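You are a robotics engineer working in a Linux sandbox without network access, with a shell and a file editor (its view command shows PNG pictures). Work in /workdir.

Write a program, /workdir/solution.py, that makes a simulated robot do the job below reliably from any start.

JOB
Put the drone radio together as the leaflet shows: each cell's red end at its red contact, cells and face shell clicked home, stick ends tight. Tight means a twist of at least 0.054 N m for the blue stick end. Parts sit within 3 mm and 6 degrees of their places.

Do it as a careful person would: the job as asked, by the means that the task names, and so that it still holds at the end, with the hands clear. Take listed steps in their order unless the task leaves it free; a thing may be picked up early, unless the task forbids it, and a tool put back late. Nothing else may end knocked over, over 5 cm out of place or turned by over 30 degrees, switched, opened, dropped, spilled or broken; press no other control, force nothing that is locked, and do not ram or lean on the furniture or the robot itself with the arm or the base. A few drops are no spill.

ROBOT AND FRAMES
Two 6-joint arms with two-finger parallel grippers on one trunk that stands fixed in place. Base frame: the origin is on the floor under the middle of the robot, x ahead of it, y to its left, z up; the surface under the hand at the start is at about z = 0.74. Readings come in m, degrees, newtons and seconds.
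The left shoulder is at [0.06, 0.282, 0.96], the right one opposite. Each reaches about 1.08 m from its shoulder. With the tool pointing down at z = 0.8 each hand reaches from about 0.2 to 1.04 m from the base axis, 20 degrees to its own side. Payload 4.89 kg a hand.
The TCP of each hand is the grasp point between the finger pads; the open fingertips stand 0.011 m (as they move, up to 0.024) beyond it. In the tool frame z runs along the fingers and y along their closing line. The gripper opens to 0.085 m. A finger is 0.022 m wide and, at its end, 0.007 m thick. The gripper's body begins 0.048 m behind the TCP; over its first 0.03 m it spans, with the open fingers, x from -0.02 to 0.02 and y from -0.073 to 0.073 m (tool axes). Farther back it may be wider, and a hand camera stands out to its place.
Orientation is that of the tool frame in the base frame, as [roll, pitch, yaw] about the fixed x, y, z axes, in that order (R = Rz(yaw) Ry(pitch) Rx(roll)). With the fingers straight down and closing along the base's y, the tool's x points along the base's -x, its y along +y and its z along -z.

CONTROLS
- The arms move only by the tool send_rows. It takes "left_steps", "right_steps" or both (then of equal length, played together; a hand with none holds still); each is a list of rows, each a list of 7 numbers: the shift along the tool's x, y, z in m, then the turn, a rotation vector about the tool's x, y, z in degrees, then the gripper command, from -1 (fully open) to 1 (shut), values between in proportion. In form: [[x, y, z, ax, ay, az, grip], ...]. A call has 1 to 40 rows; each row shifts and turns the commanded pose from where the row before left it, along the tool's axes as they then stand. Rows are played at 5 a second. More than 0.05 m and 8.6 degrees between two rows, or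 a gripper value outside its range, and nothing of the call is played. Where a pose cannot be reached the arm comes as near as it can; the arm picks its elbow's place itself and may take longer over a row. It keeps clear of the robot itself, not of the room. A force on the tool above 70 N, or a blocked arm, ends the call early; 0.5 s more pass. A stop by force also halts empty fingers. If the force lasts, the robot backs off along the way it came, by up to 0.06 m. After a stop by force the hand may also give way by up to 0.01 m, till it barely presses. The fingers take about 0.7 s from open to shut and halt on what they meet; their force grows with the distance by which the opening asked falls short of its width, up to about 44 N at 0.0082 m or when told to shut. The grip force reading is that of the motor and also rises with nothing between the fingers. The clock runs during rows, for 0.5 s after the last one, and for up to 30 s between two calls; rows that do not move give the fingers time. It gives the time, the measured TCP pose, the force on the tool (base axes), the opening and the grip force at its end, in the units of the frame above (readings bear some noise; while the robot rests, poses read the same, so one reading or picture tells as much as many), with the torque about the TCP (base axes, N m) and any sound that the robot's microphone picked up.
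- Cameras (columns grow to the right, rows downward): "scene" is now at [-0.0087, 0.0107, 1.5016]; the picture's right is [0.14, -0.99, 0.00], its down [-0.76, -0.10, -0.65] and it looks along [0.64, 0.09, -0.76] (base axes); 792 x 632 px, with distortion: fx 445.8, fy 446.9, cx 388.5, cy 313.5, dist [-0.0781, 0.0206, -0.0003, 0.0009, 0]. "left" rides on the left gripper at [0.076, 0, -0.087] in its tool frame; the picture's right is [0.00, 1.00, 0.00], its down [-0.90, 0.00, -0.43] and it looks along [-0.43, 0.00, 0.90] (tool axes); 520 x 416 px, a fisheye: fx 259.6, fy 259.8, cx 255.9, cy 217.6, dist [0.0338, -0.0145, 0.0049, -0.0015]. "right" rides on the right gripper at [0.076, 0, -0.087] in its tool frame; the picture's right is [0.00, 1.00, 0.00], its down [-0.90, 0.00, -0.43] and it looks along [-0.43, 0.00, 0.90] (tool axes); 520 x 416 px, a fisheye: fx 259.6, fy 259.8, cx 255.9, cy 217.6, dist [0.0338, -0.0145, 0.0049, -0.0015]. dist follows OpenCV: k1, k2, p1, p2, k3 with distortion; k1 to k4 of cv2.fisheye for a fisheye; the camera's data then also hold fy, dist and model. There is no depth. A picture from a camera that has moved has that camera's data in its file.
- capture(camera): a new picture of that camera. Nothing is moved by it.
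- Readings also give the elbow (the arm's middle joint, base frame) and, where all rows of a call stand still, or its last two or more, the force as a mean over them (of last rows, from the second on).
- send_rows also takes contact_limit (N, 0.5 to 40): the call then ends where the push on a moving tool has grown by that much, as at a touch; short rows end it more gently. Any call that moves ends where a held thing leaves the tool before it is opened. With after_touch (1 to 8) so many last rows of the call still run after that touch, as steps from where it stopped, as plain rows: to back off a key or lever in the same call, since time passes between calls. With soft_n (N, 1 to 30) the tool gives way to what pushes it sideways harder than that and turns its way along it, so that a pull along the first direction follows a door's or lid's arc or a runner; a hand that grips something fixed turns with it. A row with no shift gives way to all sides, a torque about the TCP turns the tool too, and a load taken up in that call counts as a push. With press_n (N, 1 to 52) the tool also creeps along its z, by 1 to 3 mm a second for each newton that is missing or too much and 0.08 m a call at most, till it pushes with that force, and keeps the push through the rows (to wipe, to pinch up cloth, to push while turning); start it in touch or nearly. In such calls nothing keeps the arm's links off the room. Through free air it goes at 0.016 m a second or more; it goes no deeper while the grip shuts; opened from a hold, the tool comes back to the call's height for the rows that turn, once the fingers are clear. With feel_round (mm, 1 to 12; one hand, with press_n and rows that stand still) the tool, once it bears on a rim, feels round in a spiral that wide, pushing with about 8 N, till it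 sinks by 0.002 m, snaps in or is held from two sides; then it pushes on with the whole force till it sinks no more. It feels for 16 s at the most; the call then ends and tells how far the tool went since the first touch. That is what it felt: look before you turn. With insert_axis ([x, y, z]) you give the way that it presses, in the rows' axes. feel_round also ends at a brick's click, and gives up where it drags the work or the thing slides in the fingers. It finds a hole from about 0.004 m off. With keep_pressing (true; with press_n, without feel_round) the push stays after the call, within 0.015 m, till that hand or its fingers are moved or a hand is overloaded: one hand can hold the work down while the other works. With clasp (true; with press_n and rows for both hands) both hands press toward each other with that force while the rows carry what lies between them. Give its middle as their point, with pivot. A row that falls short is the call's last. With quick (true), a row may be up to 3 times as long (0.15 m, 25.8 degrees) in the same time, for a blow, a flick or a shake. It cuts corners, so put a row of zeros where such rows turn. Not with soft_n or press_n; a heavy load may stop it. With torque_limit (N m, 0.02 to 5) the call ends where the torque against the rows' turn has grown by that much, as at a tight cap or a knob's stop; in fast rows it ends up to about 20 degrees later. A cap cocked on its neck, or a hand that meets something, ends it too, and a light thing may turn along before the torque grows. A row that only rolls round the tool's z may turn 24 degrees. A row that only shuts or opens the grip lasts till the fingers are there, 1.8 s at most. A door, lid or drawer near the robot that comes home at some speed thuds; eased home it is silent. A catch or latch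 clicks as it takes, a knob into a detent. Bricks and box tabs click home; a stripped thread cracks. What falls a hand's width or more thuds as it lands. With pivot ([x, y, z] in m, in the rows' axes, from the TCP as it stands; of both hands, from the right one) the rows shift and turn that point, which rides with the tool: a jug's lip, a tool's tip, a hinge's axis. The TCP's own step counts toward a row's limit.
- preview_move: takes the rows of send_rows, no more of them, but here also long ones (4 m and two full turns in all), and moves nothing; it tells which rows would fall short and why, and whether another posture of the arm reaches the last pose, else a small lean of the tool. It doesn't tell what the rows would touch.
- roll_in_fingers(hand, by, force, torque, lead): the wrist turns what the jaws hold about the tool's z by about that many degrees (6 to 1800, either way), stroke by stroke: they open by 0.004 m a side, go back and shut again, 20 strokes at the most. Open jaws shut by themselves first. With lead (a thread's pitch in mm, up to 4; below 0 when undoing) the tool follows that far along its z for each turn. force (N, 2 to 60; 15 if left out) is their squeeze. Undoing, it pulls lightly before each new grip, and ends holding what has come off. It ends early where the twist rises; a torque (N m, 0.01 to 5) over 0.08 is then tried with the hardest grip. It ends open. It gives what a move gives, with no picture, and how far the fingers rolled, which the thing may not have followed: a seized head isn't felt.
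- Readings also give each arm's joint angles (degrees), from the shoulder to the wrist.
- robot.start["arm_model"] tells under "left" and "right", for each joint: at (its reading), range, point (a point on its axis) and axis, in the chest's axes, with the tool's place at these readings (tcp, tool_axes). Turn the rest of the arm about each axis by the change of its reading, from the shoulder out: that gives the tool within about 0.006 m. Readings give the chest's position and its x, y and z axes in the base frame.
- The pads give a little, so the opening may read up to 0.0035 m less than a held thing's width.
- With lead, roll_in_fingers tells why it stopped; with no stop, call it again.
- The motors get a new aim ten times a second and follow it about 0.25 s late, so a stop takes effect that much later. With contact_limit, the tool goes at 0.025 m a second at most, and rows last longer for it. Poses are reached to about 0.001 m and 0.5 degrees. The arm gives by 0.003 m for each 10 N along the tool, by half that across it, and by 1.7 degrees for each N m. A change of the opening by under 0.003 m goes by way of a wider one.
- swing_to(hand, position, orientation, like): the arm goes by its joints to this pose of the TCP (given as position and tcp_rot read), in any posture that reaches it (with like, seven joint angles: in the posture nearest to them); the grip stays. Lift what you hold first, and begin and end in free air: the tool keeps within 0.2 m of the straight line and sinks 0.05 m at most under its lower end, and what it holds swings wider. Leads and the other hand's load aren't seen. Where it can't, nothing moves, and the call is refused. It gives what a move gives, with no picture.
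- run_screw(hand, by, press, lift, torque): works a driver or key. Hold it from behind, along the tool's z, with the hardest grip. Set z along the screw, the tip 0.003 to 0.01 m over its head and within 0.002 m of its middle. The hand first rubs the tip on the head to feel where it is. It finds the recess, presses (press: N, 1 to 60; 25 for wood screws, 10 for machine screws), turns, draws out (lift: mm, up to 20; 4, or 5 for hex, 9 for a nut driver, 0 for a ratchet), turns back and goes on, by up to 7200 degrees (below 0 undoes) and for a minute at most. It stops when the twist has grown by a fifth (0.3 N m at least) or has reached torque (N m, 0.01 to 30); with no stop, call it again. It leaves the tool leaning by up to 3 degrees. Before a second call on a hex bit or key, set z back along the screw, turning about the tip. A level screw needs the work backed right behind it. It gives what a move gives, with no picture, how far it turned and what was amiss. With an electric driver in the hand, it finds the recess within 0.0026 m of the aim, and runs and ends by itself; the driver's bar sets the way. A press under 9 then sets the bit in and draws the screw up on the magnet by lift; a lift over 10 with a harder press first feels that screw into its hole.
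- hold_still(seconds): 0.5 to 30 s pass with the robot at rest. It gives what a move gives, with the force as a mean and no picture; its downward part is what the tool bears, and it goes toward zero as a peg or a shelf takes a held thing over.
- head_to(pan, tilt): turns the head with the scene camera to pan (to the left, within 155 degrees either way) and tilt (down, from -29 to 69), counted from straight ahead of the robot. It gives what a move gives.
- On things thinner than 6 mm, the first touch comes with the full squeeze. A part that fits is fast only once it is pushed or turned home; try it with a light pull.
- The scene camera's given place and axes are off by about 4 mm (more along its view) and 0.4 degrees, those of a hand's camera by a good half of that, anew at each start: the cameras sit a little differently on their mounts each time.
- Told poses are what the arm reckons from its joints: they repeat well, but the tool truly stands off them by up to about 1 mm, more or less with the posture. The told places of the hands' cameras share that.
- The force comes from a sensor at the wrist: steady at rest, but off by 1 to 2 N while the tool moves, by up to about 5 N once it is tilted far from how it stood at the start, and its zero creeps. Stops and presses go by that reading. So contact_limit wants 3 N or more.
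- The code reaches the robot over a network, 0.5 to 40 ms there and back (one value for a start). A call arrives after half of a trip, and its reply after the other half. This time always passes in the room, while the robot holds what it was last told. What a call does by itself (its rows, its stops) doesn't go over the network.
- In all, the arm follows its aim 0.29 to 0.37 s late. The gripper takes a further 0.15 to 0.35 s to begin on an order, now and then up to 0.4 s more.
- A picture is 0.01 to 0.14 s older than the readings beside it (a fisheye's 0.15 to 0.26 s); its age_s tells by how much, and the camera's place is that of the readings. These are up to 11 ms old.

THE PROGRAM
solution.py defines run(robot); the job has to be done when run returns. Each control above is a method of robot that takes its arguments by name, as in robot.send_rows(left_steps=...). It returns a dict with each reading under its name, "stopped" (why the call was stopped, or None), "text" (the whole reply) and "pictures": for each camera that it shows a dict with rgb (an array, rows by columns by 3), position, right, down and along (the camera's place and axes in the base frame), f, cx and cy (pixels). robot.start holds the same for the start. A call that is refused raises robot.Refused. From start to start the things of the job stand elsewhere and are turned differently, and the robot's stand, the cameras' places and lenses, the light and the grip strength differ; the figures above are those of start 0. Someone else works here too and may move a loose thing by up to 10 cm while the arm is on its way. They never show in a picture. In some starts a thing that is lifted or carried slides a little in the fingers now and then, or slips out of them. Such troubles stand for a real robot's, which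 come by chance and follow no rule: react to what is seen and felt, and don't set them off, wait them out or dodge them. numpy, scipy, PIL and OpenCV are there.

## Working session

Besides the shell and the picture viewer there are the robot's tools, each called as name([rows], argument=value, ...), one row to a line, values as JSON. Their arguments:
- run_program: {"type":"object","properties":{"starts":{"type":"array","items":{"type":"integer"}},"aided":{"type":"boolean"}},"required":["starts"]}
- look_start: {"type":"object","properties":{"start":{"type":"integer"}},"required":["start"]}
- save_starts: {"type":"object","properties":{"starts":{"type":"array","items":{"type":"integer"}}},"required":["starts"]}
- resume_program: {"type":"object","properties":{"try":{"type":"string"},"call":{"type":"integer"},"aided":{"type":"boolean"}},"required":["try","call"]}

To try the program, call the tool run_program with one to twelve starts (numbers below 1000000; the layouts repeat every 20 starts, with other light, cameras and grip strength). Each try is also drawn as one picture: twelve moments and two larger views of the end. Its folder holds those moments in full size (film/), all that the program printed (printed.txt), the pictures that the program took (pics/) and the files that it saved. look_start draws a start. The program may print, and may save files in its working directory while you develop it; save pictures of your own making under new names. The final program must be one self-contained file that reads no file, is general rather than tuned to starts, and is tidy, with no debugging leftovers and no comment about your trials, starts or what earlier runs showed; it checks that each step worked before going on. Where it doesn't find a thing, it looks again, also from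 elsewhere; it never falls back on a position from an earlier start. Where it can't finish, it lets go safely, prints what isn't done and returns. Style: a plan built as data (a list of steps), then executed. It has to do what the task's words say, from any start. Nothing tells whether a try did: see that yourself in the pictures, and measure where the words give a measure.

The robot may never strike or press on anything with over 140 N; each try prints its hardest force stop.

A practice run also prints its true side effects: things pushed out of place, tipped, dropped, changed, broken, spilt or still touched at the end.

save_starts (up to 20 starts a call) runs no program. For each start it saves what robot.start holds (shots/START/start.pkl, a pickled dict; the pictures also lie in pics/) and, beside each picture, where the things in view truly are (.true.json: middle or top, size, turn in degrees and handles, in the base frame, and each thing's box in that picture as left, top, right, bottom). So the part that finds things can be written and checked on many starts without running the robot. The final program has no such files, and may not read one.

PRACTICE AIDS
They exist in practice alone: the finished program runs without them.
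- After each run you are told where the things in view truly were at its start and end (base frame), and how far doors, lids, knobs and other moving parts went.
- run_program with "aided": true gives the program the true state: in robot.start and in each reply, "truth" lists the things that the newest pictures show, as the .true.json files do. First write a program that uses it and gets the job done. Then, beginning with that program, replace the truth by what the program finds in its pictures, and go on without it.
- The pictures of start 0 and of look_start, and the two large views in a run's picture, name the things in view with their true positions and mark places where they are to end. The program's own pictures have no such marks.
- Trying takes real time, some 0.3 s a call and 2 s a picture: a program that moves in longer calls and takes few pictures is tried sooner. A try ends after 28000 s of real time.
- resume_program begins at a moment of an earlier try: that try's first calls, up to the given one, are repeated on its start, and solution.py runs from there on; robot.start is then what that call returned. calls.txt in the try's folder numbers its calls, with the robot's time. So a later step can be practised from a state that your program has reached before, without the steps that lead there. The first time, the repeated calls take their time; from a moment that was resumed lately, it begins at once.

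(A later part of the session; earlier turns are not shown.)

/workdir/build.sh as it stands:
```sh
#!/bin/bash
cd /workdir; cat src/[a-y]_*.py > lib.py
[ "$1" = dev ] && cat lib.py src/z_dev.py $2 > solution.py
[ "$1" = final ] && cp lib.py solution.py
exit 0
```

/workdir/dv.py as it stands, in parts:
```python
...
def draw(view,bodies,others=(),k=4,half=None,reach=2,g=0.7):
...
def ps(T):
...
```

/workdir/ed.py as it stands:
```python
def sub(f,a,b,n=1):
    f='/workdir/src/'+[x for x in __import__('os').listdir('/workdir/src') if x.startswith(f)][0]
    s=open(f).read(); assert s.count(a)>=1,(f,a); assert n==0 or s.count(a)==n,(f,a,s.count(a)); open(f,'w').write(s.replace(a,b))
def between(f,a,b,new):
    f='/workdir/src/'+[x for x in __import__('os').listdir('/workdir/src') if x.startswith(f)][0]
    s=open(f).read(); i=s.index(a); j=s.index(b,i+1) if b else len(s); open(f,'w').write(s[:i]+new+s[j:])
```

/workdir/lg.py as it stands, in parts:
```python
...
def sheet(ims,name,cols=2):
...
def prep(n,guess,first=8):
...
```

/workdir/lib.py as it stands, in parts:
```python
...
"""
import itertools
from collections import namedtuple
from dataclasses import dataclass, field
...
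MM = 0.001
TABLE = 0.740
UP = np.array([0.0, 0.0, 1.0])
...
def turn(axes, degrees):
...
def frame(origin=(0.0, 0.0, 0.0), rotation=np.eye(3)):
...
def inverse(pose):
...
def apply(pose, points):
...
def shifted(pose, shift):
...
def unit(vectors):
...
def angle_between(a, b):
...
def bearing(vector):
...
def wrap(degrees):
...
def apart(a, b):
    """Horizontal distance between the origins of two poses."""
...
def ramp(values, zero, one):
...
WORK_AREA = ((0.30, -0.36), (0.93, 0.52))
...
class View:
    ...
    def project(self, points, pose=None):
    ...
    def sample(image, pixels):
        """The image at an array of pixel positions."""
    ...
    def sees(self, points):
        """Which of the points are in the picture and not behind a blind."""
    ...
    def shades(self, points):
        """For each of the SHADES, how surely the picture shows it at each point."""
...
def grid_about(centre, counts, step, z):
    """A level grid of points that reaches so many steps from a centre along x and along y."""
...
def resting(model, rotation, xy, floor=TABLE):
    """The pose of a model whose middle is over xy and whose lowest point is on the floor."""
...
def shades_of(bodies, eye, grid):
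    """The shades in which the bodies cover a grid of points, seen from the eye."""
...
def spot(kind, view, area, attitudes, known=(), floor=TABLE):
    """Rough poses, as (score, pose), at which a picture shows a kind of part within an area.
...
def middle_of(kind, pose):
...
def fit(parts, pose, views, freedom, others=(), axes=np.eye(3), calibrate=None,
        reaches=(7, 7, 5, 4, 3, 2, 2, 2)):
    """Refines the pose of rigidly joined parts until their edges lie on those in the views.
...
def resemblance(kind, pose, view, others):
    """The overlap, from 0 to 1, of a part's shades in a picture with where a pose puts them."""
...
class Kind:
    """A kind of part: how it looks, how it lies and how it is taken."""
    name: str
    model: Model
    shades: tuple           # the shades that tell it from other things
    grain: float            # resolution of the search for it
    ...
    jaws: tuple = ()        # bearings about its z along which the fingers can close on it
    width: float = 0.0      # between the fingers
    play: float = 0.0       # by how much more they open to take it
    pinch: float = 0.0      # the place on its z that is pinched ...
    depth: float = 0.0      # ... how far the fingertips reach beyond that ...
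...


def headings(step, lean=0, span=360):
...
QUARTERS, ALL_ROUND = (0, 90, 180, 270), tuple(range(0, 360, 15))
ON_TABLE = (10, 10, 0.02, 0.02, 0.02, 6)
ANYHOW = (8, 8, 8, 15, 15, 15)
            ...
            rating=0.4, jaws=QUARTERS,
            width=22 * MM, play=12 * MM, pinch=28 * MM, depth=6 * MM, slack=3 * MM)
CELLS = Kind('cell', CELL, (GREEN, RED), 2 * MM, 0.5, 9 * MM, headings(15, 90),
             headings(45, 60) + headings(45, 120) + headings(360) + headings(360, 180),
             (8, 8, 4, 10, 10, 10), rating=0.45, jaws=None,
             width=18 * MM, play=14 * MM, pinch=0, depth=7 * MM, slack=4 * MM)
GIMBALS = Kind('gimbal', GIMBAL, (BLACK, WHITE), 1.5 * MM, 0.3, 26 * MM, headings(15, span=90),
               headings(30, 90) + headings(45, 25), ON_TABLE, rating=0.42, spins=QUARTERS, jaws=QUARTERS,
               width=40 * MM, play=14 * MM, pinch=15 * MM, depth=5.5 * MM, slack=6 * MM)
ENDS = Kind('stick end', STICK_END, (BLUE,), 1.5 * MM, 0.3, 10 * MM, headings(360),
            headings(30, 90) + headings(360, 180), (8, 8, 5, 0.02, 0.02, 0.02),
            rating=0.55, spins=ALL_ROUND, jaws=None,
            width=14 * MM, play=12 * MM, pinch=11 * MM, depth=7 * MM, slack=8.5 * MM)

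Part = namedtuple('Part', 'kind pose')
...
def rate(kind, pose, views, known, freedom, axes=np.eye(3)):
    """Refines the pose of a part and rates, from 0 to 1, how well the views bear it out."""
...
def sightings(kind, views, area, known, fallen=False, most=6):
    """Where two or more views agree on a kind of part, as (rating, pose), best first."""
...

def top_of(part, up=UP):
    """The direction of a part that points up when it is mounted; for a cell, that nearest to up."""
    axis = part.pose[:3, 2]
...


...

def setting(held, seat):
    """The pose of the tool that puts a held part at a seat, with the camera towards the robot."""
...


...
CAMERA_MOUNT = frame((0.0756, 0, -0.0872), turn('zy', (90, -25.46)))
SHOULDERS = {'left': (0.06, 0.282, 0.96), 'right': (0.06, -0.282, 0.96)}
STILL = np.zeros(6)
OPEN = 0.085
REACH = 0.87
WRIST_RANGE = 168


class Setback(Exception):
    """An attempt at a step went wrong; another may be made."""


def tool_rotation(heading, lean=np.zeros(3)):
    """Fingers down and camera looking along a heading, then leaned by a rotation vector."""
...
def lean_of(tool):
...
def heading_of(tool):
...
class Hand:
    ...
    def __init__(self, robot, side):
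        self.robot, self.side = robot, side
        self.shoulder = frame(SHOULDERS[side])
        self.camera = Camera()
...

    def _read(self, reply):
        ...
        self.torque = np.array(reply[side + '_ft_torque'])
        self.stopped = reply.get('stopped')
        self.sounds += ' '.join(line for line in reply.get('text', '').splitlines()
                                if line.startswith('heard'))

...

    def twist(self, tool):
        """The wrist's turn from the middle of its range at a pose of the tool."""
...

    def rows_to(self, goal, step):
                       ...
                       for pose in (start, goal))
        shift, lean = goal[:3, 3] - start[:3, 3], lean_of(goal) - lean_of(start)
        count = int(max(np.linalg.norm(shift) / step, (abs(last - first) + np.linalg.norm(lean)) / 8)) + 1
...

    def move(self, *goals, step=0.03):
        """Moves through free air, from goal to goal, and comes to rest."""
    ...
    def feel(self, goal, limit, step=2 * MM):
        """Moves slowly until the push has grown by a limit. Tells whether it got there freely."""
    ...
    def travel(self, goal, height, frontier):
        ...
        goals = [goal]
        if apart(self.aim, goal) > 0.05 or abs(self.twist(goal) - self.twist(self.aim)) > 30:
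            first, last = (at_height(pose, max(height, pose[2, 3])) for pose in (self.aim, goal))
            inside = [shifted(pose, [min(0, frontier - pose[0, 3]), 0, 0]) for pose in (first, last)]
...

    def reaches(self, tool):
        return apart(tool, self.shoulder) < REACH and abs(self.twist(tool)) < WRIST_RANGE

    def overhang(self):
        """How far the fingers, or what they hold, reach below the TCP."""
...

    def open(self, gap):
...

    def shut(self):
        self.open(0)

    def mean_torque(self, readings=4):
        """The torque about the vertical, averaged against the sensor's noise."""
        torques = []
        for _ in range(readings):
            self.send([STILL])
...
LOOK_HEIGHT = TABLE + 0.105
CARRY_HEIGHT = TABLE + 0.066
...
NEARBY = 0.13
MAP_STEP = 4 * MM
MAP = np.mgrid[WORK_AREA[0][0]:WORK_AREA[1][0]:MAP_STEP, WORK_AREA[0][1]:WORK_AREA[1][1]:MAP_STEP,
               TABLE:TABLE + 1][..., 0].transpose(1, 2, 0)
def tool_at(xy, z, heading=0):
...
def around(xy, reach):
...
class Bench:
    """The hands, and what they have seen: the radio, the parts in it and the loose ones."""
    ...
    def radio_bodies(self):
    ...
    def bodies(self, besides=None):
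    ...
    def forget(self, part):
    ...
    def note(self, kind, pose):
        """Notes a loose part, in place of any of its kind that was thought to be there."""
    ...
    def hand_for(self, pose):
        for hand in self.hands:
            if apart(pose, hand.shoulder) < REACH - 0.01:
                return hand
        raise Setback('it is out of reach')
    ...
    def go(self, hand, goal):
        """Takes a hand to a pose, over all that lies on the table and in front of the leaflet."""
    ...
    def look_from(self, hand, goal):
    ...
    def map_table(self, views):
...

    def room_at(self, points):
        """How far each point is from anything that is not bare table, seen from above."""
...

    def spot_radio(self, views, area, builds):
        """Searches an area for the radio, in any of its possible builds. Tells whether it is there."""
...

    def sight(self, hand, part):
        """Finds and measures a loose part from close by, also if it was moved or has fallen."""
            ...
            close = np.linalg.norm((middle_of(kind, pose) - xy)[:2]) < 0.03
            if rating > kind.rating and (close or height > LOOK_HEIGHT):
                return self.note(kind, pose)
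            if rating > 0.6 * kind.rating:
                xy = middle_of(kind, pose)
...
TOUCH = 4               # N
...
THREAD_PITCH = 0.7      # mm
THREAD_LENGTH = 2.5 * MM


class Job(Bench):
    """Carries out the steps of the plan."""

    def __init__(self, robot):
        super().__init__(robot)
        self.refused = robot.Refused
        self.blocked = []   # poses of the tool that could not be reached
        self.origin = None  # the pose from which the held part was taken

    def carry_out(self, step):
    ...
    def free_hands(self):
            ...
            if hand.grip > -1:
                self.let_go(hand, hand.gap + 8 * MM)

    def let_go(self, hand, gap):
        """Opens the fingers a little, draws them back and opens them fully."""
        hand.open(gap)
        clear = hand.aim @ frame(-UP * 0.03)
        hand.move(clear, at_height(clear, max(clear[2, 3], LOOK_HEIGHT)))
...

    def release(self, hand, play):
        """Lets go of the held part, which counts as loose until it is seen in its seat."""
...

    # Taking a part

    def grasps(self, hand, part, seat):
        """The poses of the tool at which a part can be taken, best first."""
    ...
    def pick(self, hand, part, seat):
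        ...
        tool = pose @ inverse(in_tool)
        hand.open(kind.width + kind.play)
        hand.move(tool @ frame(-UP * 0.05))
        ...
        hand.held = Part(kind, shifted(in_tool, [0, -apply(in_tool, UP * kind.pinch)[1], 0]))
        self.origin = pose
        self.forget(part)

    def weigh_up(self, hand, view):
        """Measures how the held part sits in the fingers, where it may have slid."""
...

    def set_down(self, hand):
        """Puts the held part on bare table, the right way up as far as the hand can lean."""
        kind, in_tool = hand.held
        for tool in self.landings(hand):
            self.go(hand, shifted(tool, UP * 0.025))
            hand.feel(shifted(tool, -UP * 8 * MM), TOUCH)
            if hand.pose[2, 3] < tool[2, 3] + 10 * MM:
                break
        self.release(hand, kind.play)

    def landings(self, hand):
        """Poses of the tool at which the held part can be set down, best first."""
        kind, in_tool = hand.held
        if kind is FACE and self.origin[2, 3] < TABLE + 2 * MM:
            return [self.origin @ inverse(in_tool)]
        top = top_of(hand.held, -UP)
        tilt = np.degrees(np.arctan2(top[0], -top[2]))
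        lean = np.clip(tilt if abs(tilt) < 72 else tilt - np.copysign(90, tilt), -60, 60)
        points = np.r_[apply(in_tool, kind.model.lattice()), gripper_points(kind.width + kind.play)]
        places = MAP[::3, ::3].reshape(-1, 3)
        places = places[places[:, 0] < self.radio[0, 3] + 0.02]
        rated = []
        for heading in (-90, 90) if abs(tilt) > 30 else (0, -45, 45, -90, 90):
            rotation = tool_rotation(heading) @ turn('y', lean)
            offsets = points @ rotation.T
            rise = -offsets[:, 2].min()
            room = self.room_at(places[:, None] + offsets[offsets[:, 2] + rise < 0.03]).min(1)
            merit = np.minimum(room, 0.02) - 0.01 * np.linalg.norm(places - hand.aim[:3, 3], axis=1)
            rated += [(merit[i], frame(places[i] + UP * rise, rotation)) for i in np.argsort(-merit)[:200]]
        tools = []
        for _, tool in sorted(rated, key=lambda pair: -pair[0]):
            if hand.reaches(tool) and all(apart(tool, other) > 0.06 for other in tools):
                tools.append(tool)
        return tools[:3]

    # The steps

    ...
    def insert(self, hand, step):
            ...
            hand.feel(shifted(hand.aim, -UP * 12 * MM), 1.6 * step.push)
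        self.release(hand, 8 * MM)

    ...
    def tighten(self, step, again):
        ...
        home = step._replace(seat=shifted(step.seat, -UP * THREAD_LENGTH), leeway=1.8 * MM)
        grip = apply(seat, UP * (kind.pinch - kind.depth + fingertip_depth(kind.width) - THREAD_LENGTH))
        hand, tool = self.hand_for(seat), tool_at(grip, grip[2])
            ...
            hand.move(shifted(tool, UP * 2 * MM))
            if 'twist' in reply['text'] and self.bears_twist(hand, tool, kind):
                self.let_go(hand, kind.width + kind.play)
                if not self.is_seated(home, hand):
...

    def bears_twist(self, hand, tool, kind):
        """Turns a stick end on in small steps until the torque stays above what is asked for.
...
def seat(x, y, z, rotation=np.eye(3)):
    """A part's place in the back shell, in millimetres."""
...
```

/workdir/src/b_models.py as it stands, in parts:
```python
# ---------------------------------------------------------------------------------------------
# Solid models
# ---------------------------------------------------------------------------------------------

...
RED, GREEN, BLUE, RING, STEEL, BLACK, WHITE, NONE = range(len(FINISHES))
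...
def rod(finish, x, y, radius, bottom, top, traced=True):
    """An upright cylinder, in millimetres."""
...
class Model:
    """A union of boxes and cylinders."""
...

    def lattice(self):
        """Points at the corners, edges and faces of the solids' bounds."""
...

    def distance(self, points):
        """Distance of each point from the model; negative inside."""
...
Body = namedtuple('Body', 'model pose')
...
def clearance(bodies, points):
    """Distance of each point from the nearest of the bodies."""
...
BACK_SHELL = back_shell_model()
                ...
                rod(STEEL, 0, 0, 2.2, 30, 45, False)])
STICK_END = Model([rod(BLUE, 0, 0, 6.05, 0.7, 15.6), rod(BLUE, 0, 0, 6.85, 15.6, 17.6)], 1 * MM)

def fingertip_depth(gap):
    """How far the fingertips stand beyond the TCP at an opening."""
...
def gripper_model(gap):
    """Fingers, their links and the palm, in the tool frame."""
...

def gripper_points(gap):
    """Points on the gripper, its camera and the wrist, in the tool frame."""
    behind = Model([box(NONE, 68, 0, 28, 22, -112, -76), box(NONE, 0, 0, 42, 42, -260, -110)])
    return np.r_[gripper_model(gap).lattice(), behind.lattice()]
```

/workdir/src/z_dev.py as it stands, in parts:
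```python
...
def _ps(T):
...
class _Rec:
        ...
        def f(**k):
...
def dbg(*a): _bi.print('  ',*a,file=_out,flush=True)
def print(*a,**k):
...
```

```bash
cd /workdir; cat > /tmp/e1.py <<'EOF'
from ed import *
# ---- models
sub('b_', "STICK_END = Model([rod(BLUE, 0, 0, 6.05, 0.7, 15.6), rod(BLUE, 0, 0, 6.85, 15.6, 17.6)], 1 * MM)",
"""STICK_END = Model([rod(BLUE, 0, 0, 6.05, 0.7, 13), rod(BLUE, 0, 0, 6.4, 13, 15.6, False),
                   rod(BLUE, 0, 0, 6.85, 15.6, 17.6)], 1 * MM)""")
between('b_', "    def lattice(self):", "    def distance(self, points):", '''    def lattice(self, count=3):
        """Points that fill the bounds of the solids, so many along each edge."""
        steps = np.array(list(itertools.product(np.linspace(-1, 1, count), repeat=3)))
        return (self.centres[:, None] + self.halves[:, None] * steps).reshape(-1, 3)

''')
sub('b_', "return np.r_[gripper_model(gap).lattice(), behind.lattice()]", "return np.r_[gripper_model(gap).lattice(5), behind.lattice(5)]")
# ---- kinds
sub('d_', """    width: float = 0.0      # between the fingers
    play: float = 0.0       # by how much more they open to take it
""", """    spans: tuple = ()       # its widths between the fingers along its x, y and z, in millimetres
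    play: float = 0.0       # by how much more they open to take it
""")
sub('d_', "width=22 * MM, play=12 * MM,", "spans=(12, 22, 34), play=14 * MM,")
sub('d_', "width=18 * MM, play=14 * MM,", "spans=(18, 18, 65), play=14 * MM,")
sub('d_', "width=40 * MM, play=14 * MM,", "spans=(40, 40, 45), play=14 * MM,")
sub('d_', "width=14 * MM, play=12 * MM,", "spans=(14, 14, 18), play=12 * MM,")
sub('d_', "headings(30, 90) + headings(45, 25), ON_TABLE", "headings(30, 90) + headings(45, 25) + headings(45, 140), ON_TABLE")
sub('d_', """# ---------------------------------------------------------------------------------------------
# Ways to hold a part
""", '''def hole_first(pose, views):
    """The pose of a stick end, turned end for end if the views show its dark hole at the head."""
    turned = pose @ frame(2 * STICK_END.middle, turn('x', 180))
    circle = np.array([rotation[:, 0] for rotation in headings(30)])
    evidence = 0
    for view, (foot, sign) in itertools.product(views, ((pose, 1), (turned, -1))):
        if foot[:3, 2] @ unit(foot[:3, 3] - view.pose[:3, 3]) > 0.45:
            centre, rim = (view.sample(view.image, view.project(apply(foot, circle * radius)))[:, 2]
                           for radius in (1 * MM, 4.2 * MM))
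            evidence += sign * (0.65 - centre.min() / np.median(rim))
    return turned if evidence < 0 else pose


# ---------------------------------------------------------------------------------------------
# Ways to hold a part
''')
between('d_', "def top_of(part, up=UP):", "def setting(held, seat):", '''LEANS = (-30, 60)   # how far the tool can lean near the table, with its camera down and up


def top_of(part, up=UP):
    """The direction of a part that points up when it is mounted; for a cell, that nearest to up."""
    axis = part.pose[:3, 2]
    return unit(up - axis * (axis @ up) + [1e-6, 0, 0]) if part.kind is CELLS else axis


def width_of(held):
    """The width between the fingers of a part whose pose is given in the tool frame."""
    return held.kind.spans[np.abs(held.pose[1, :3]).argmax()] * MM


def righting(held):
    """The tool's lean for setting a held part down, and the quarter turns that it is then off."""
    top = top_of(held, -UP)
    tilt = np.degrees(np.arctan2(top[0], -top[2]))
    quarters = next(n for n in (0, 1, -1, 2, -2) if LEANS[0] - 15 <= tilt - 90 * n <= LEANS[1] + 15)
    return np.clip(tilt - 90 * quarters, *LEANS), abs(quarters)


def closing_lines(part):
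    """The directions along which the fingers can close on a part as it lies."""
    kind, axes = part.kind, part.pose[:3, :3]
    if kind.jaws is None and abs(axes[2, 2]) < np.cos(np.radians(8)):
        lines = [unit(np.cross(UP, axes[:, 2]))] + [axes[:, 2]] * (kind is CELLS)
        lines += [-line for line in lines]
    else:
        lines = [axes @ turn('z', angle)[:, 0] for angle in kind.jaws or ALL_ROUND]
    return [line for line in lines if abs(line[2]) < 0.5]


def pinches(part):
    """Poses of the tool that pinch a part, each with the price of its being out of the ordinary."""
    kind, pose = part
    for line in closing_lines(part):
        down, top = unit(line * line[2] - UP), top_of(part)
        tilt = np.degrees(np.arctan2(np.cross(top, down) @ line, -down @ top))
        crosswise = kind is CELLS and abs(line @ pose[:3, 2]) < 0.5
        for lean in {np.clip(tilt, -30, 30), *([-30, -15, 0, 15, 30] if abs(tilt) > 10 else [])}:
            along = Rotation.from_rotvec(line * lean, degrees=True).apply(down)
            axes = np.column_stack([np.cross(line, along), line, along])
            held = Part(kind, inverse(frame(rotation=axes)) @ pose)
            width = width_of(held)
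            price = abs(wrap(tilt - lean)) / 8 + 8 * righting(held)[1] + width / MM / kind.spans[0]
            for place, aside in itertools.product((0, 12, -12, 24, -24) if crosswise else (0,), (0, 5, -5)):
                pinch = frame(apply(pose, UP * (kind.pinch + place * MM)), axes)
                yield (price + (abs(place) + abs(aside)) / 2,
                       pinch @ frame([aside * MM, 0, kind.depth - fingertip_depth(width)]))


''')
# ---- hand
sub('e_', """SHOULDERS = {'left': (0.06, 0.282, 0.96), 'right': (0.06, -0.282, 0.96)}
""", """SHOULDERS = {'left': (0.06, 0.42, 0.96), 'right': (0.06, -0.42, 0.96)}   # on the first joint's axis
ARM_OFFSET, WRIST_LENGTH, HAND_LENGTH = 0.1335, 0.1, 0.242
""")
sub('e_', "REACH = 0.87\n", "REACH = 0.795\n")
sub('e_', "self.shoulder = frame(SHOULDERS[side])", "self.shoulder = np.array(SHOULDERS[side])")
between('e_', "    def twist(self, tool):", "        shift, lean = goal[:3, 3]", '''    def posture(self, tool):
        """How the arm stands at a pose of the tool."""
        wrist = apply(tool, -UP * HAND_LENGTH) - self.shoulder
        offset = np.copysign(ARM_OFFSET, self.shoulder[1])
        swing = bearing(wrist) + np.degrees(np.arcsin(np.clip(offset / np.hypot(*wrist[:2]), -1, 1)))
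        across = turn('z', swing)[:, 1]
        ahead = unit(np.cross(tool[:3, 2], across))
        forearm = wrist - WRIST_LENGTH * ahead + offset * across
        return Posture(swing, angle_between(ahead, -tool[:3, 0]), np.linalg.norm(forearm),
                       self.shoulder[2] + forearm[2] - TABLE)

    def reaches(self, tool):
        posture = self.posture(tool)
        return posture.twist < WRIST_RANGE and posture.stretch < REACH and posture.height > 0.12

    def winding(self, tool):
        """The heading of a pose of the tool, as the wrist comes to it from the middle of its range."""
        swing = self.posture(tool).swing
        return swing + wrap(heading_of(tool) - swing)

    def rows_to(self, goal, step):
        """Rows along a straight line, with the wrist turning the way that its range allows."""
        start = self.aim
        first, last = self.winding(start), self.winding(goal)
''')
between('e_', "    def reaches(self, tool):\n        return apart", "    def overhang(self):", "")
sub('e_', '''class Setback(Exception):''', '''Posture = namedtuple('Posture', 'swing twist stretch height')


class Setback(Exception):''')
sub('e_', "WRIST_RANGE = 168\n\n\nPosture", "WRIST_RANGE = 168\n\nPosture")
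sub('e_', """        if apart(self.aim, goal) > 0.05 or abs(self.twist(goal) - self.twist(self.aim)) > 30:
""", """        turning = abs(self.winding(goal) - self.winding(self.aim)) + angle_between(self.aim[:3, 2], goal[:3, 2])
        if apart(self.aim, goal) > 0.05 or turning > 30:
""")
sub('e_', """        self.stopped = reply.get('stopped')
""", """        self.stopped = reply.get('stopped') or ('out of reach' in reply.get('text', '') and 'out of reach')
""")
sub('f_', """            if apart(pose, hand.shoulder) < REACH - 0.01:
""", """            if hand.reaches(tool_at(pose[:3, 3], LOOK_HEIGHT + 0.07)):
""")
sub('f_', """            if rating > kind.rating and (close or height > LOOK_HEIGHT):
                return self.note(kind, pose)
""", """            if rating > kind.rating and (close or height > LOOK_HEIGHT):
                return self.note(kind, self.way_round(hand, pose, views) if kind is ENDS else pose)
""")
sub('f_', """    def sight(self, hand, part):""", '''    def way_round(self, hand, pose, views):
        """Tells the ends of a stick end apart; one that lies is looked at along its axis."""
        if abs(pose[2, 2]) < 0.7:
            axis = unit(pose[:3, 2] * [1, 1, 0]) * np.copysign(1, pose[0, 2])
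            views = views + [self.look_from(hand, tool_at(pose[:3, 3] - 0.06 * axis, LOOK_HEIGHT, bearing(axis)))]
        pose = rate(ENDS, pose, views, self.bodies(), ENDS.freedom)[1]
        return rate(ENDS, hole_first(pose, views), views, self.bodies(), ENDS.freedom)[1]

    def sight(self, hand, part):''')
# ---- job
sub('g_', "self.blocked = []   # poses of the tool that could not be reached", "self.blocked = []   # pairs of places at which the fingertips met something")
between('g_', "    def grasps(self, hand, part, seat):", "    def weigh_up(self, hand, view):", '''    def choose_grasp(self, hand, part, seat):
        """The best way to take a part, given the room around it and the way it is to be mounted."""
        kind, pose = part
        others = [body for body in self.bodies(besides=part) if apart(body.pose, pose) < 0.3]
        far_back = ramp(pose[0, 3] - self.radio[0, 3], -0.1, 0.05)
        lowest, best = np.inf, None
        for price, tool in sorted(pinches(part), key=lambda pair: pair[0]):
            price += far_back * max(0, -tool[0, 2]) * 20 + (0.2 + far_back) * (heading_of(tool) / 90) ** 2
            if price > lowest or not (hand.reaches(tool) and hand.reaches(shifted(tool, UP * 0.08))):
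                continue
            held = Part(kind, inverse(tool) @ pose)
            price += (heading_of(setting(held, seat)) / 90) ** 2 if self.suits(hand, held, seat) else 5
            width = width_of(held)
            over_table = max(0, TABLE + 1.5 * MM - apply(tool, gripper_points(width))[:, 2].min())
            slack = max(0, kind.slack - over_table)
            for rise, play in itertools.product((0, 0.5, 1), (kind.play, 5 * MM)):
                total = price + 4 * rise + 2 * (play < kind.play)
                if total < lowest:
                    raised = shifted(tool, UP * over_table) @ frame(-UP * rise * slack)
                    grasp = Grasp(raised, width, width + play, (1 - rise) * slack)
                    total += self.crowding(grasp, others)
                    if total < lowest:
                        lowest, best = total, grasp
        if best is None:
            raise Setback(f'the {kind.name} cannot be taken as it lies')
        dbg('grasp', round(lowest, 1), _ps(best.tool), 'h%.0f' % heading_of(best.tool), np.round(np.array(best[1:]) / MM, 1))
        return best

    def crowding(self, grasp, others):
        """The price of a grasp's coming near to other parts, or to what has stopped the fingers."""
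        points = apply(grasp.tool, gripper_points(grasp.opening))
        room = clearance(others, points[points[:, 2] < CARRY_HEIGHT]).min()
        gaps = [min(np.linalg.norm(fingertips(grasp) - pair, axis=1).max() for pair in (tips, tips[::-1]))
                for tips in self.blocked]
        return 30 * ramp(room, 2 * MM, -2 * MM) + 15 * ramp(np.array(gaps), 12 * MM, 2 * MM).sum()

    def suits(self, hand, held, seat):
        """Whether a part can be mounted as it is held."""
        tool = setting(held, seat)
        fingers = apply(tool, gripper_points(width_of(held) + 6 * MM))
        return (hand.reaches(tool) and np.linalg.norm(lean_of(tool)) < 15
                and clearance(self.radio_bodies(), fingers[fingers[:, 2] < CARRY_HEIGHT]).min() > 0)

    def pick(self, hand, part, seat):
        kind, grasp = part.kind, self.choose_grasp(hand, part, seat)
        view = self.look_from(hand, grasp.tool @ frame(-UP * 0.065))
        rating, pose = rate(kind, part.pose, [view], self.bodies(besides=part), (2, 2, 0.1, 0.1, 0.1, 2))
        if rating < 0.8 * kind.rating:
            raise Setback(f'the {kind.name} has been moved')
        tool = pose @ inverse(part.pose) @ grasp.tool
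        hand.open(grasp.opening)
        hand.move(tool @ frame(-UP * 0.05))
        if not hand.feel(tool, TOUCH, step=5 * MM):
            if np.linalg.norm((tool - hand.pose)[:3, 3]) > grasp.slack + MM:
                self.blocked.append(fingertips(grasp))
                raise Setback('the fingers met something')
            hand.move(hand.aim @ frame(-UP * 1.5 * MM))
        hand.shut()
        if not -4 * MM < hand.gap - grasp.width < 2 * MM:
            raise Setback(f'the fingers missed the {kind.name}')
        in_tool = inverse(hand.pose) @ pose
        hand.held = Part(kind, shifted(in_tool, [0, -apply(in_tool, UP * kind.pinch)[1], 0]))
        self.origin = pose
        self.forget(part)

''')
between('g_', "    def set_down(self, hand):", "    # The steps", '''    def set_down(self, hand):
        """Puts the held part on bare table, the right way up as far as the hand can lean."""
        for tool in self.landings(hand):
            self.go(hand, shifted(tool, UP * 0.025))
            hand.feel(shifted(tool, -UP * 8 * MM), TOUCH)
            dbg('landing', _ps(tool), np.round((hand.pose - tool)[:3, 3] / MM, 1), righting(hand.held))
            if hand.pose[2, 3] < tool[2, 3] + 8 * MM:
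                break
        self.release(hand)

    def landings(self, hand):
        """Poses of the tool at which the held part can be set down, best first."""
        kind, in_tool = hand.held
        lean = righting(hand.held)[0]
        points = np.r_[apply(in_tool, kind.model.lattice(5)), gripper_points(hand.gap + kind.play)]
        places = MAP[::3, ::3].reshape(-1, 3)
        places = places[places[:, 0] < self.radio[0, 3] + 0.02]
        room = self.free_room()
        rated = []
        for heading in (-120, -90, -60, 60, 90) if abs(lean) > 20 else (-90, -45, 0, 45, 90):
            rotation = tool_rotation(heading) @ turn('y', lean)
            offsets = points @ rotation.T
            rise = -offsets[:, 2].min()
            low = np.unique(np.round(offsets[offsets[:, 2] + rise < 0.045, :2] / MAP_STEP), axis=0) * MAP_STEP
            merit = np.minimum(room(places[:, None, :2] + low).min(1), 0.03)
            merit += np.minimum(room(places[:, :2]), 0.06) / 2
            merit -= 0.03 * np.linalg.norm(places - hand.aim[:3, 3], axis=1)
            rated += [(merit[i], frame(places[i] + UP * rise, rotation)) for i in np.argsort(-merit)[:300]]
        tools = []
        for _, tool in sorted(rated, key=lambda pair: -pair[0]):
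            handy = hand.reaches(tool) and 0.3 < hand.posture(tool_at(tool[:3, 3], LOOK_HEIGHT)).stretch < 0.68
            if handy and len(tools) < 3 and all(apart(tool, other) > 0.06 for other in tools):
                tools.append(tool)
        return tools

''')
between('g_', "    def release(self, hand, play):", "    # Taking a part", '''    def release(self, hand):
        """Lets go of the held part, which counts as loose until it is seen in its seat."""
        self.note(hand.held.kind, hand.pose @ hand.held.pose)
        self.let_go(hand)

''')
sub('g_', "self.let_go(hand, hand.gap + 8 * MM)", "self.let_go(hand)")
sub('g_', """    def let_go(self, hand, gap):
        \"\"\"Opens the fingers a little, draws them back and opens them fully.\"\"\"
        hand.open(gap)
""", """    def let_go(self, hand):
        \"\"\"Opens the fingers a little, draws them back and opens them fully.\"\"\"
        if hand.pinching:
            hand.open(hand.gap + 8 * MM)
""")
sub('e_', """    def shut(self):
        self.open(0)
""", """    def shut(self):
        self.open(0)

    @property
    def pinching(self):
        return self.grip == 1
""")
sub('g_', "self.release(hand, 8 * MM)", "self.release(hand)")
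sub('g_', "fingertip_depth(kind.width) - THREAD_LENGTH", "fingertip_depth(0) - THREAD_LENGTH")
sub('g_', "hand.open(kind.width + kind.play)", "hand.open(ROLLING_GAP)", 0)
sub('g_', "self.let_go(hand, kind.width + kind.play)", "self.let_go(hand)")
sub('g_', "self.bears_twist(hand, tool, kind)", "self.bears_twist(hand, tool)")
sub('g_', "def bears_twist(self, hand, tool, kind):", "def bears_twist(self, hand, tool):")
sub('g_', """THREAD_LENGTH = 2.5 * MM
""", """THREAD_LENGTH = 2.5 * MM
ROLLING_GAP = 26 * MM

Grasp = namedtuple('Grasp', 'tool width opening slack')


def fingertips(grasp):
    tip = fingertip_depth(grasp.opening)
    return apply(grasp.tool, [[0, side * grasp.opening / 2, tip] for side in (1, -1)])
""")
sub('g_', "        self.origin = pose\n", "")
sub('g_', "        self.origin = None  # the pose from which the held part was taken\n", "")
between('f_', "    def room_at(self, points):", "    def spot_radio(", '''    def free_room(self):
        """A function that tells how far places are from anything that is not bare table."""
        taken = clearance(self.bodies(), MAP.reshape(-1, 3) + UP * 8 * MM) < 8 * MM
        bare = np.pad(self.bare & ~taken.reshape(self.bare.shape), 1)
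        room = cv2.distanceTransform(bare, cv2.DIST_L2, 3) * MAP_STEP

        def room_at(places):
            cells = np.round((places - WORK_AREA[0]) / MAP_STEP).astype(int) + 1
            return room[tuple(np.moveaxis(np.clip(cells, 0, np.array(room.shape) - 1), -1, 0))]
        return room_at

''')
sub('b_', "def gripper_points(gap):", "@functools.lru_cache(maxsize=None)\ndef gripper_points(gap):")
sub('a_', "import itertools\n", "import functools\nimport itertools\n")
EOF
python /tmp/e1.py && ./build.sh dev && python -c "import solution" && grep -n "\.width\b" src/*.py | grep -v grasp
cat > /tmp/v2.py <<'EOF'
from lg import *
import time
from PIL import Image
maps=[]
for s,g in ((126,(0.7305,0.0816,8)),(129,(0.6067,0.134,-101)),(131,(0.7235,0.1106,8))):
    L,P,V,cam,R=prep(f'023_start{s}',g,8); ids=sorted(V)
    txt=open(f'runs/023_start{s}/out.txt').read().split('\n')
    for n,l in enumerate(txt):
        if 'LANDED' in l:
            t=eval(l.split('LANDED')[1]); caps=[int(x.split()[0][1:]) for x in txt[n:] if ' capture ' in x][:4]
            kind=ENDS if 'end' in t['name'] else GIMBALS; c=np.array(t['centre']); views=[V[i] for i in caps[:2]]
            t0=time.time(); f=sightings(kind,views,around(c,NEARBY),[Body(BACK_SHELL,R)],most=4); t1=time.time(); f2=sightings(kind,views,around(c,NEARBY),[Body(BACK_SHELL,R)],True,2); t2=time.time()
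            d=lambda f:' ; '.join(f"{a:.2f} {np.round((middle_of(kind,p)-c)*1000,1)} {np.round(p[:3,2],2)}" for a,p in f[:2])
            print(s,kind.name,t['tilt'],t['yaw'],'|',d(f),'\n     fallen',d(f2),'%.0f %.0f s'%(t1-t0,t2-t1))
            if kind is ENDS:
                p=min([p for a,p in f+f2 if np.linalg.norm(middle_of(kind,p)-c)<0.01 and a>=max(b for b,q in f+f2 if np.linalg.norm(middle_of(kind,q)-c)<0.01)],key=id)
                for pp in (p,p@frame(2*STICK_END.middle,turn('x',180))):
                    print('     flip',np.round(pp[:3,2],2),'%.2f'%rate(kind,pp,views,[],(3,3,3,8,8,8))[0],[np.round(hole_first(pp,[V[i]])[:3,2]@pp[:3,2]) for i in caps])
    b=Bench.__new__(Bench); b.loose=[]; b.map_table([V[i] for i in ids[:8]])
    pts=MAP.reshape(-1,3); im=np.zeros((len(pts),3))
    for i in ids[:8]:
        m=V[i].sees(pts); im[m]=V[i].sample(V[i].image,V[i].project(pts[m]))
    im=np.clip(im,0,255).reshape(MAP.shape).astype(np.uint8); im2=im.copy(); im2[b.bare==0]=(255,0,255)
    maps+=[cv2.resize(x[::-1,::-1],None,fx=2.5,fy=2.5) for x in (im,im2)]
sheet(maps,'maps',2)
EOF
python /tmp/v2.py
```

```text
126 stick end 180 -37.0 | 0.92 [-38.8 -82.8   0.3] [-0. -0.  1.] ; 0.83 [-0.6 -0.1  0.3] [ 0. -0.  1.] 
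     fallen 0.92 [-38.7 -82.8   0.3] [-0.01  0.    1.  ] ; 0.91 [ 0.1 -0.3  0.8] [ 0.03 -0.01 -1.  ] 0 2 s
     flip [ 0.03 -0.01 -1.  ] 0.91 [np.float64(1.0), np.float64(1.0), np.float64(1.0), np.float64(1.0)]
     flip [-0.03  0.01  1.  ] 0.82 [np.float64(-1.0), np.float64(-1.0), np.float64(-1.0), np.float64(-1.0)]
126 stick end 86 -72.0 | 0.86 [11.1 76.7  1. ] [0. 0. 1.] ; 0.31 [ 2.4  1.7 -5.3] [0. 0. 1.] 
     fallen 0.90 [-0.1  0.   0.3] [-0.88 -0.43  0.2 ] ; 0.89 [11.  76.8  2.5] [ 0.04  0.01 -1.  ] 0 2 s
     flip [-0.88 -0.43  0.2 ] 0.90 [np.float64(1.0), np.float64(1.0), np.float64(1.0), np.float64(1.0)]
     flip [ 0.88  0.43 -0.2 ] 0.85 [np.float64(-1.0), np.float64(-1.0), np.float64(1.0), np.float64(1.0)]
126 gimbal 0 -121.0 | 0.72 [ 0.1 -0.5  0.7] [-0. -0.  1.] ; 0.01 [127.2 -46.6   0.7] [0. 0. 1.] 
     fallen 0.73 [-0.7 -0.3  2.2] [-0.   -0.02  1.  ] ; 0.00 [ 93.  -49.2   0.4] [-0.22 -0.39  0.89] 2 12 s
126 gimbal 0 44.0 | 0.71 [ 0.6 -0.5  0.7] [-0.  0.  1.] 
     fallen 0.71 [ 0.1 -0.4  1.7] [-0.  0.  1.] ; 0.42 [156.3  20.2  -9.6] [ 0.84 -0.22 -0.49] 2 11 s
129 stick end 86 114.0 | 0.28 [ 3.2  2.4 -5.9] [0. 0. 1.] 
     fallen 0.91 [ 0.8  0.8 -1.6] [-0.89 -0.41  0.17] 0 1 s
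     flip [-0.89 -0.41  0.17] 0.91 [np.float64(1.0), np.float64(1.0), np.float64(1.0), np.float64(1.0)]
     flip [ 0.89  0.41 -0.17] 0.84 [np.float64(-1.0), np.float64(-1.0), np.float64(1.0), np.float64(1.0)]
129 stick end 86 -151.0 | 0.44 [106.9  68.5  -4.4] [-0.  0.  1.] ; 0.22 [ 2.   2.2 -0.9] [ 0. -0.  1.] 
     fallen 0.92 [ 1.4 -0.  -0.7] [ 0.65 -0.76  0.05] ; 0.90 [103.2  66.9   0.7] [-0.9  -0.42  0.15] 0 2 s
     flip [ 0.65 -0.76  0.05] 0.91 [np.float64(1.0), np.float64(1.0), np.float64(1.0), np.float64(1.0)]
     flip [-0.65  0.76 -0.05] 0.83 [np.float64(1.0), np.float64(1.0), np.float64(1.0), np.float64(1.0)]
129 gimbal 90 81.0 | 0.78 [125.  -46.9   2.7] [-0.  0.  1.] ; 0.05 [14.9 -4.5  2.7] [-0. -0.  1.] 
     fallen 0.79 [123.4 -46.4   4. ] [-0. -0.  1.] ; 0.08 [ 93.5 -42.7  -9.5] [ 0.54 -0.42 -0.73] 2 12 s
129 gimbal 0 -179.0 | 0.75 [1.1 0.8 0.7] [-0.  0.  1.] ; 0.04 [-117.5   57.8    0.7] [0. 0. 1.] 
     fallen 0.75 [0.9 0.8 1.2] [0.   0.01 1.  ] ; 0.17 [-124.8   52.1   -7.4] [-0.94  0.31 -0.09] 2 12 s
131 stick end 180 29.0 | 0.88 [ 66.2 -33.5   0. ] [-0. -0.  1.] ; 0.77 [-1.   1.7  0.3] [ 0. -0.  1.] 
     fallen 0.91 [0.  1.6 0.2] [ 0.04 -0.   -1.  ] ; 0.88 [ 66.6 -33.6   0.7] [ 0.11 -0.03 -0.99] 0 2 s
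     flip [ 0.04 -0.   -1.  ] 0.91 [np.float64(1.0), np.float64(1.0), np.float64(1.0), np.float64(1.0)]
     flip [-0.04  0.    1.  ] 0.78 [np.float64(-1.0), np.float64(-1.0), np.float64(-1.0), np.float64(-1.0)]
131 stick end 0 -108.0 | 0.89 [-0.4  1.   0.1] [-0.  0.  1.] ; 0.78 [27.6 34.6  0.7] [ 0. -0.  1.] 
     fallen 0.91 [29.  34.8  0.1] [ 0.04 -0.   -1.  ] ; 0.91 [-0.4  1.   0.1] [-0.02  0.    1.  ] 0 2 s
     flip [-0.02  0.    1.  ] 0.91 [np.float64(1.0), np.float64(1.0), np.float64(1.0), np.float64(1.0)]
     flip [ 0.02 -0.   -1.  ] 0.70 [np.float64(-1.0), np.float64(-1.0), np.float64(-1.0), np.float64(-1.0)]
```

View /workdir/v/maps.png

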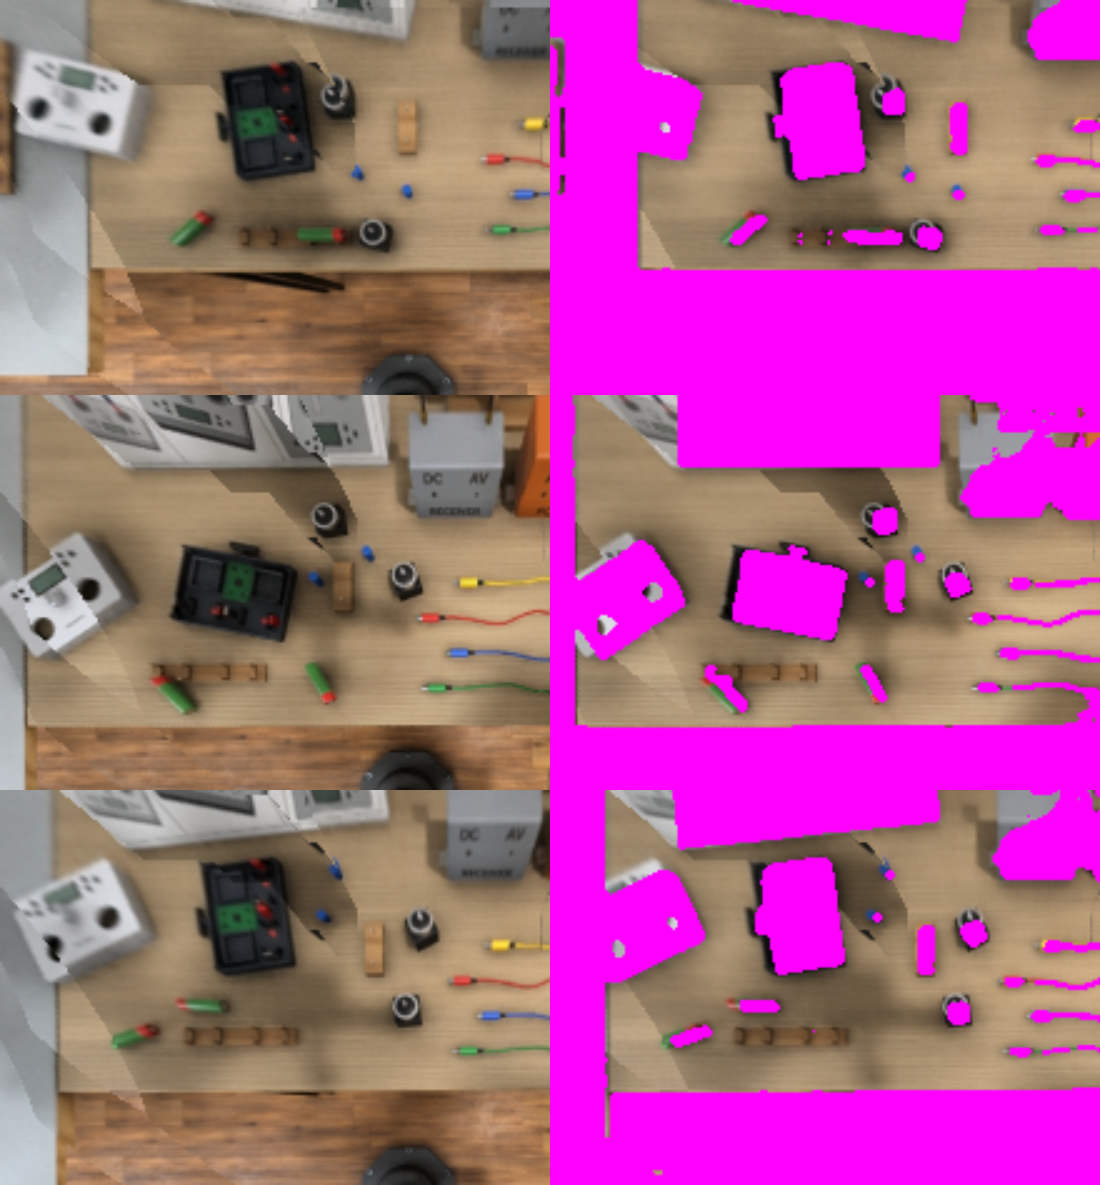

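```bash
cd /workdir; cat > /tmp/v3.py <<'EOF'
from lg import *
L,P,V,cam,R=prep('023_start129',(0.6067,0.134,-101),8)
txt=open('runs/023_start129/out.txt').read().split('\n')
n=[n for n,l in enumerate(txt) if 'LANDED' in l][2]; t=eval(txt[n].split('LANDED')[1]); caps=[int(x.split()[0][1:]) for x in txt[n:] if ' capture ' in x][:4]
c=np.array(t['centre']); k=GIMBALS; views=[V[i] for i in caps[:2]]; print(t)
for v in views:
    print([(round(s,2),np.round((middle_of(k,p)-c)*1000),np.round(p[:3,2],2)) for s,p in spot(k,v,around(c,NEARBY),k.attitudes+k.tumbles)])
best=max((rate(k,resting(k.model,a,c),[V[i] for i in caps],[],ANYHOW) for a in headings(15,90)),key=lambda x:x[0]); print(best[0],ps(best[1]),best[1][:3,2])
p=best[1]
print([ (round(resemblance(k,p,V[i],[]),2),round(fit([(k.model,I)],p,[V[i]],(1,1,1,1,1,1)).quality,2)) for i in caps])
ims=[]
for i in caps:
    v=V[i]; ims.append(draw(v,[Body(k.model,p)],k=2,half=65))
for i in caps:
    v=V[i]; g=grid_about(c[:2],[65,65],0.0007,c[2]); m=v.shades(g); sh=shades_of([Body(k.model,p)],v.pose[:3,3],g)
    ims.append(cv2.resize((np.dstack([m[BLACK],m[WHITE],(sh==BLACK)*0.6+(sh==WHITE)*1.0])*255).astype(np.uint8)[::-1,::-1],(260,260)))
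sheet(ims,'g',4)
EOF
python /tmp/v3.py
```

```text
{'name': 'stick gimbal', 'centre': [0.5, -0.088, 0.76], 'size': [0.04, 0.04, 0.045], 'yaw': 81.0, 'tilt': 90, 'foot_top_z': [0.74, 0.78]}
[(np.float32(0.77), array([126., -47.,   3.]), array([0., 0., 1.])), (np.float32(0.61), array([ 92., -35.,   0.]), array([ 0.87, -0.5 ,  0.  ])), (np.float32(0.6), array([23., -7., -1.]), array([-0.45, -0.45, -0.77])), (np.float32(0.45), array([-11., -14.,  -1.]), array([ 0.45,  0.45, -0.77])), (np.float32(0.37), array([-56., -68.,   0.]), array([1., 0., 0.])), (np.float32(0.34), array([  17., -128.,   -1.]), array([ 0.64,  0.  , -0.77])), (np.float32(0.34), array([105., 114.,   0.]), array([ 0.5 , -0.87,  0.  ])), (np.float32(0.34), array([125.,  87.,  -1.]), array([ 0.45,  0.45, -0.77])), (np.float32(0.25), array([-42.,   4.,  -1.]), array([ 0.64,  0.  , -0.77])), (np.float32(0.25), array([ -4., -99.,   0.]), array([0.87, 0.5 , 0.  ])), (np.float32(0.24), array([-4., 35.,  0.]), array([0.87, 0.5 , 0.  ])), (np.float32(0.24), array([31., 54., -1.]), array([ 0.45, -0.45, -0.77])), (np.float32(0.23), array([-131.,   44.,    0.]), array([1., 0., 0.]))]
[(np.float32(0.82), array([125., -47.,   3.]), array([0., 0., 1.])), (np.float32(0.61), array([1., 1., 0.]), array([-1.,  0.,  0.])), (np.float32(0.47), array([ 93., -40.,   0.]), array([1., 0., 0.])), (np.float32(0.42), array([-126.,   41.,    0.]), array([0., 1., 0.])), (np.float32(0.38), array([   1., -116.,    0.]), array([1., 0., 0.])), (np.float32(0.33), array([131., -83.,  -1.]), array([ 0.45,  0.45, -0.77])), (np.float32(0.33), array([-111.,    1.,    0.]), array([1., 0., 0.])), (np.float32(0.25), array([-53., -57.,   0.]), array([ 0.87, -0.5 ,  0.  ])), (np.float32(0.24), array([ 28., -98.,  -1.]), array([-0.  , -0.64, -0.77])),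 (np.float32(0.24), array([35., -2.,  9.]), array([0.42, 0.  , 0.91])), (np.float32(0.23), array([-34.,  16.,  -1.]), array([ 0.45, -0.45, -0.77])), (np.float32(0.22), array([ 65., -81.,  -1.]), array([ 0.45,  0.45, -0.77])), (np.float32(0.21), array([123., -14.,  -1.]), array([-0.  , -0.64, -0.77]))]
0.4289858802799076 [521.74 -91.43 759.57] [  13.57   89.06 -175.34] [-0.99  0.15  0.02]
[(np.float64(0.58), np.float64(0.81)), (np.float64(0.6), np.float64(0.71)), (np.float64(0.6), np.float64(0.83)), (np.float64(0.64), np.float64(0.77))]
```

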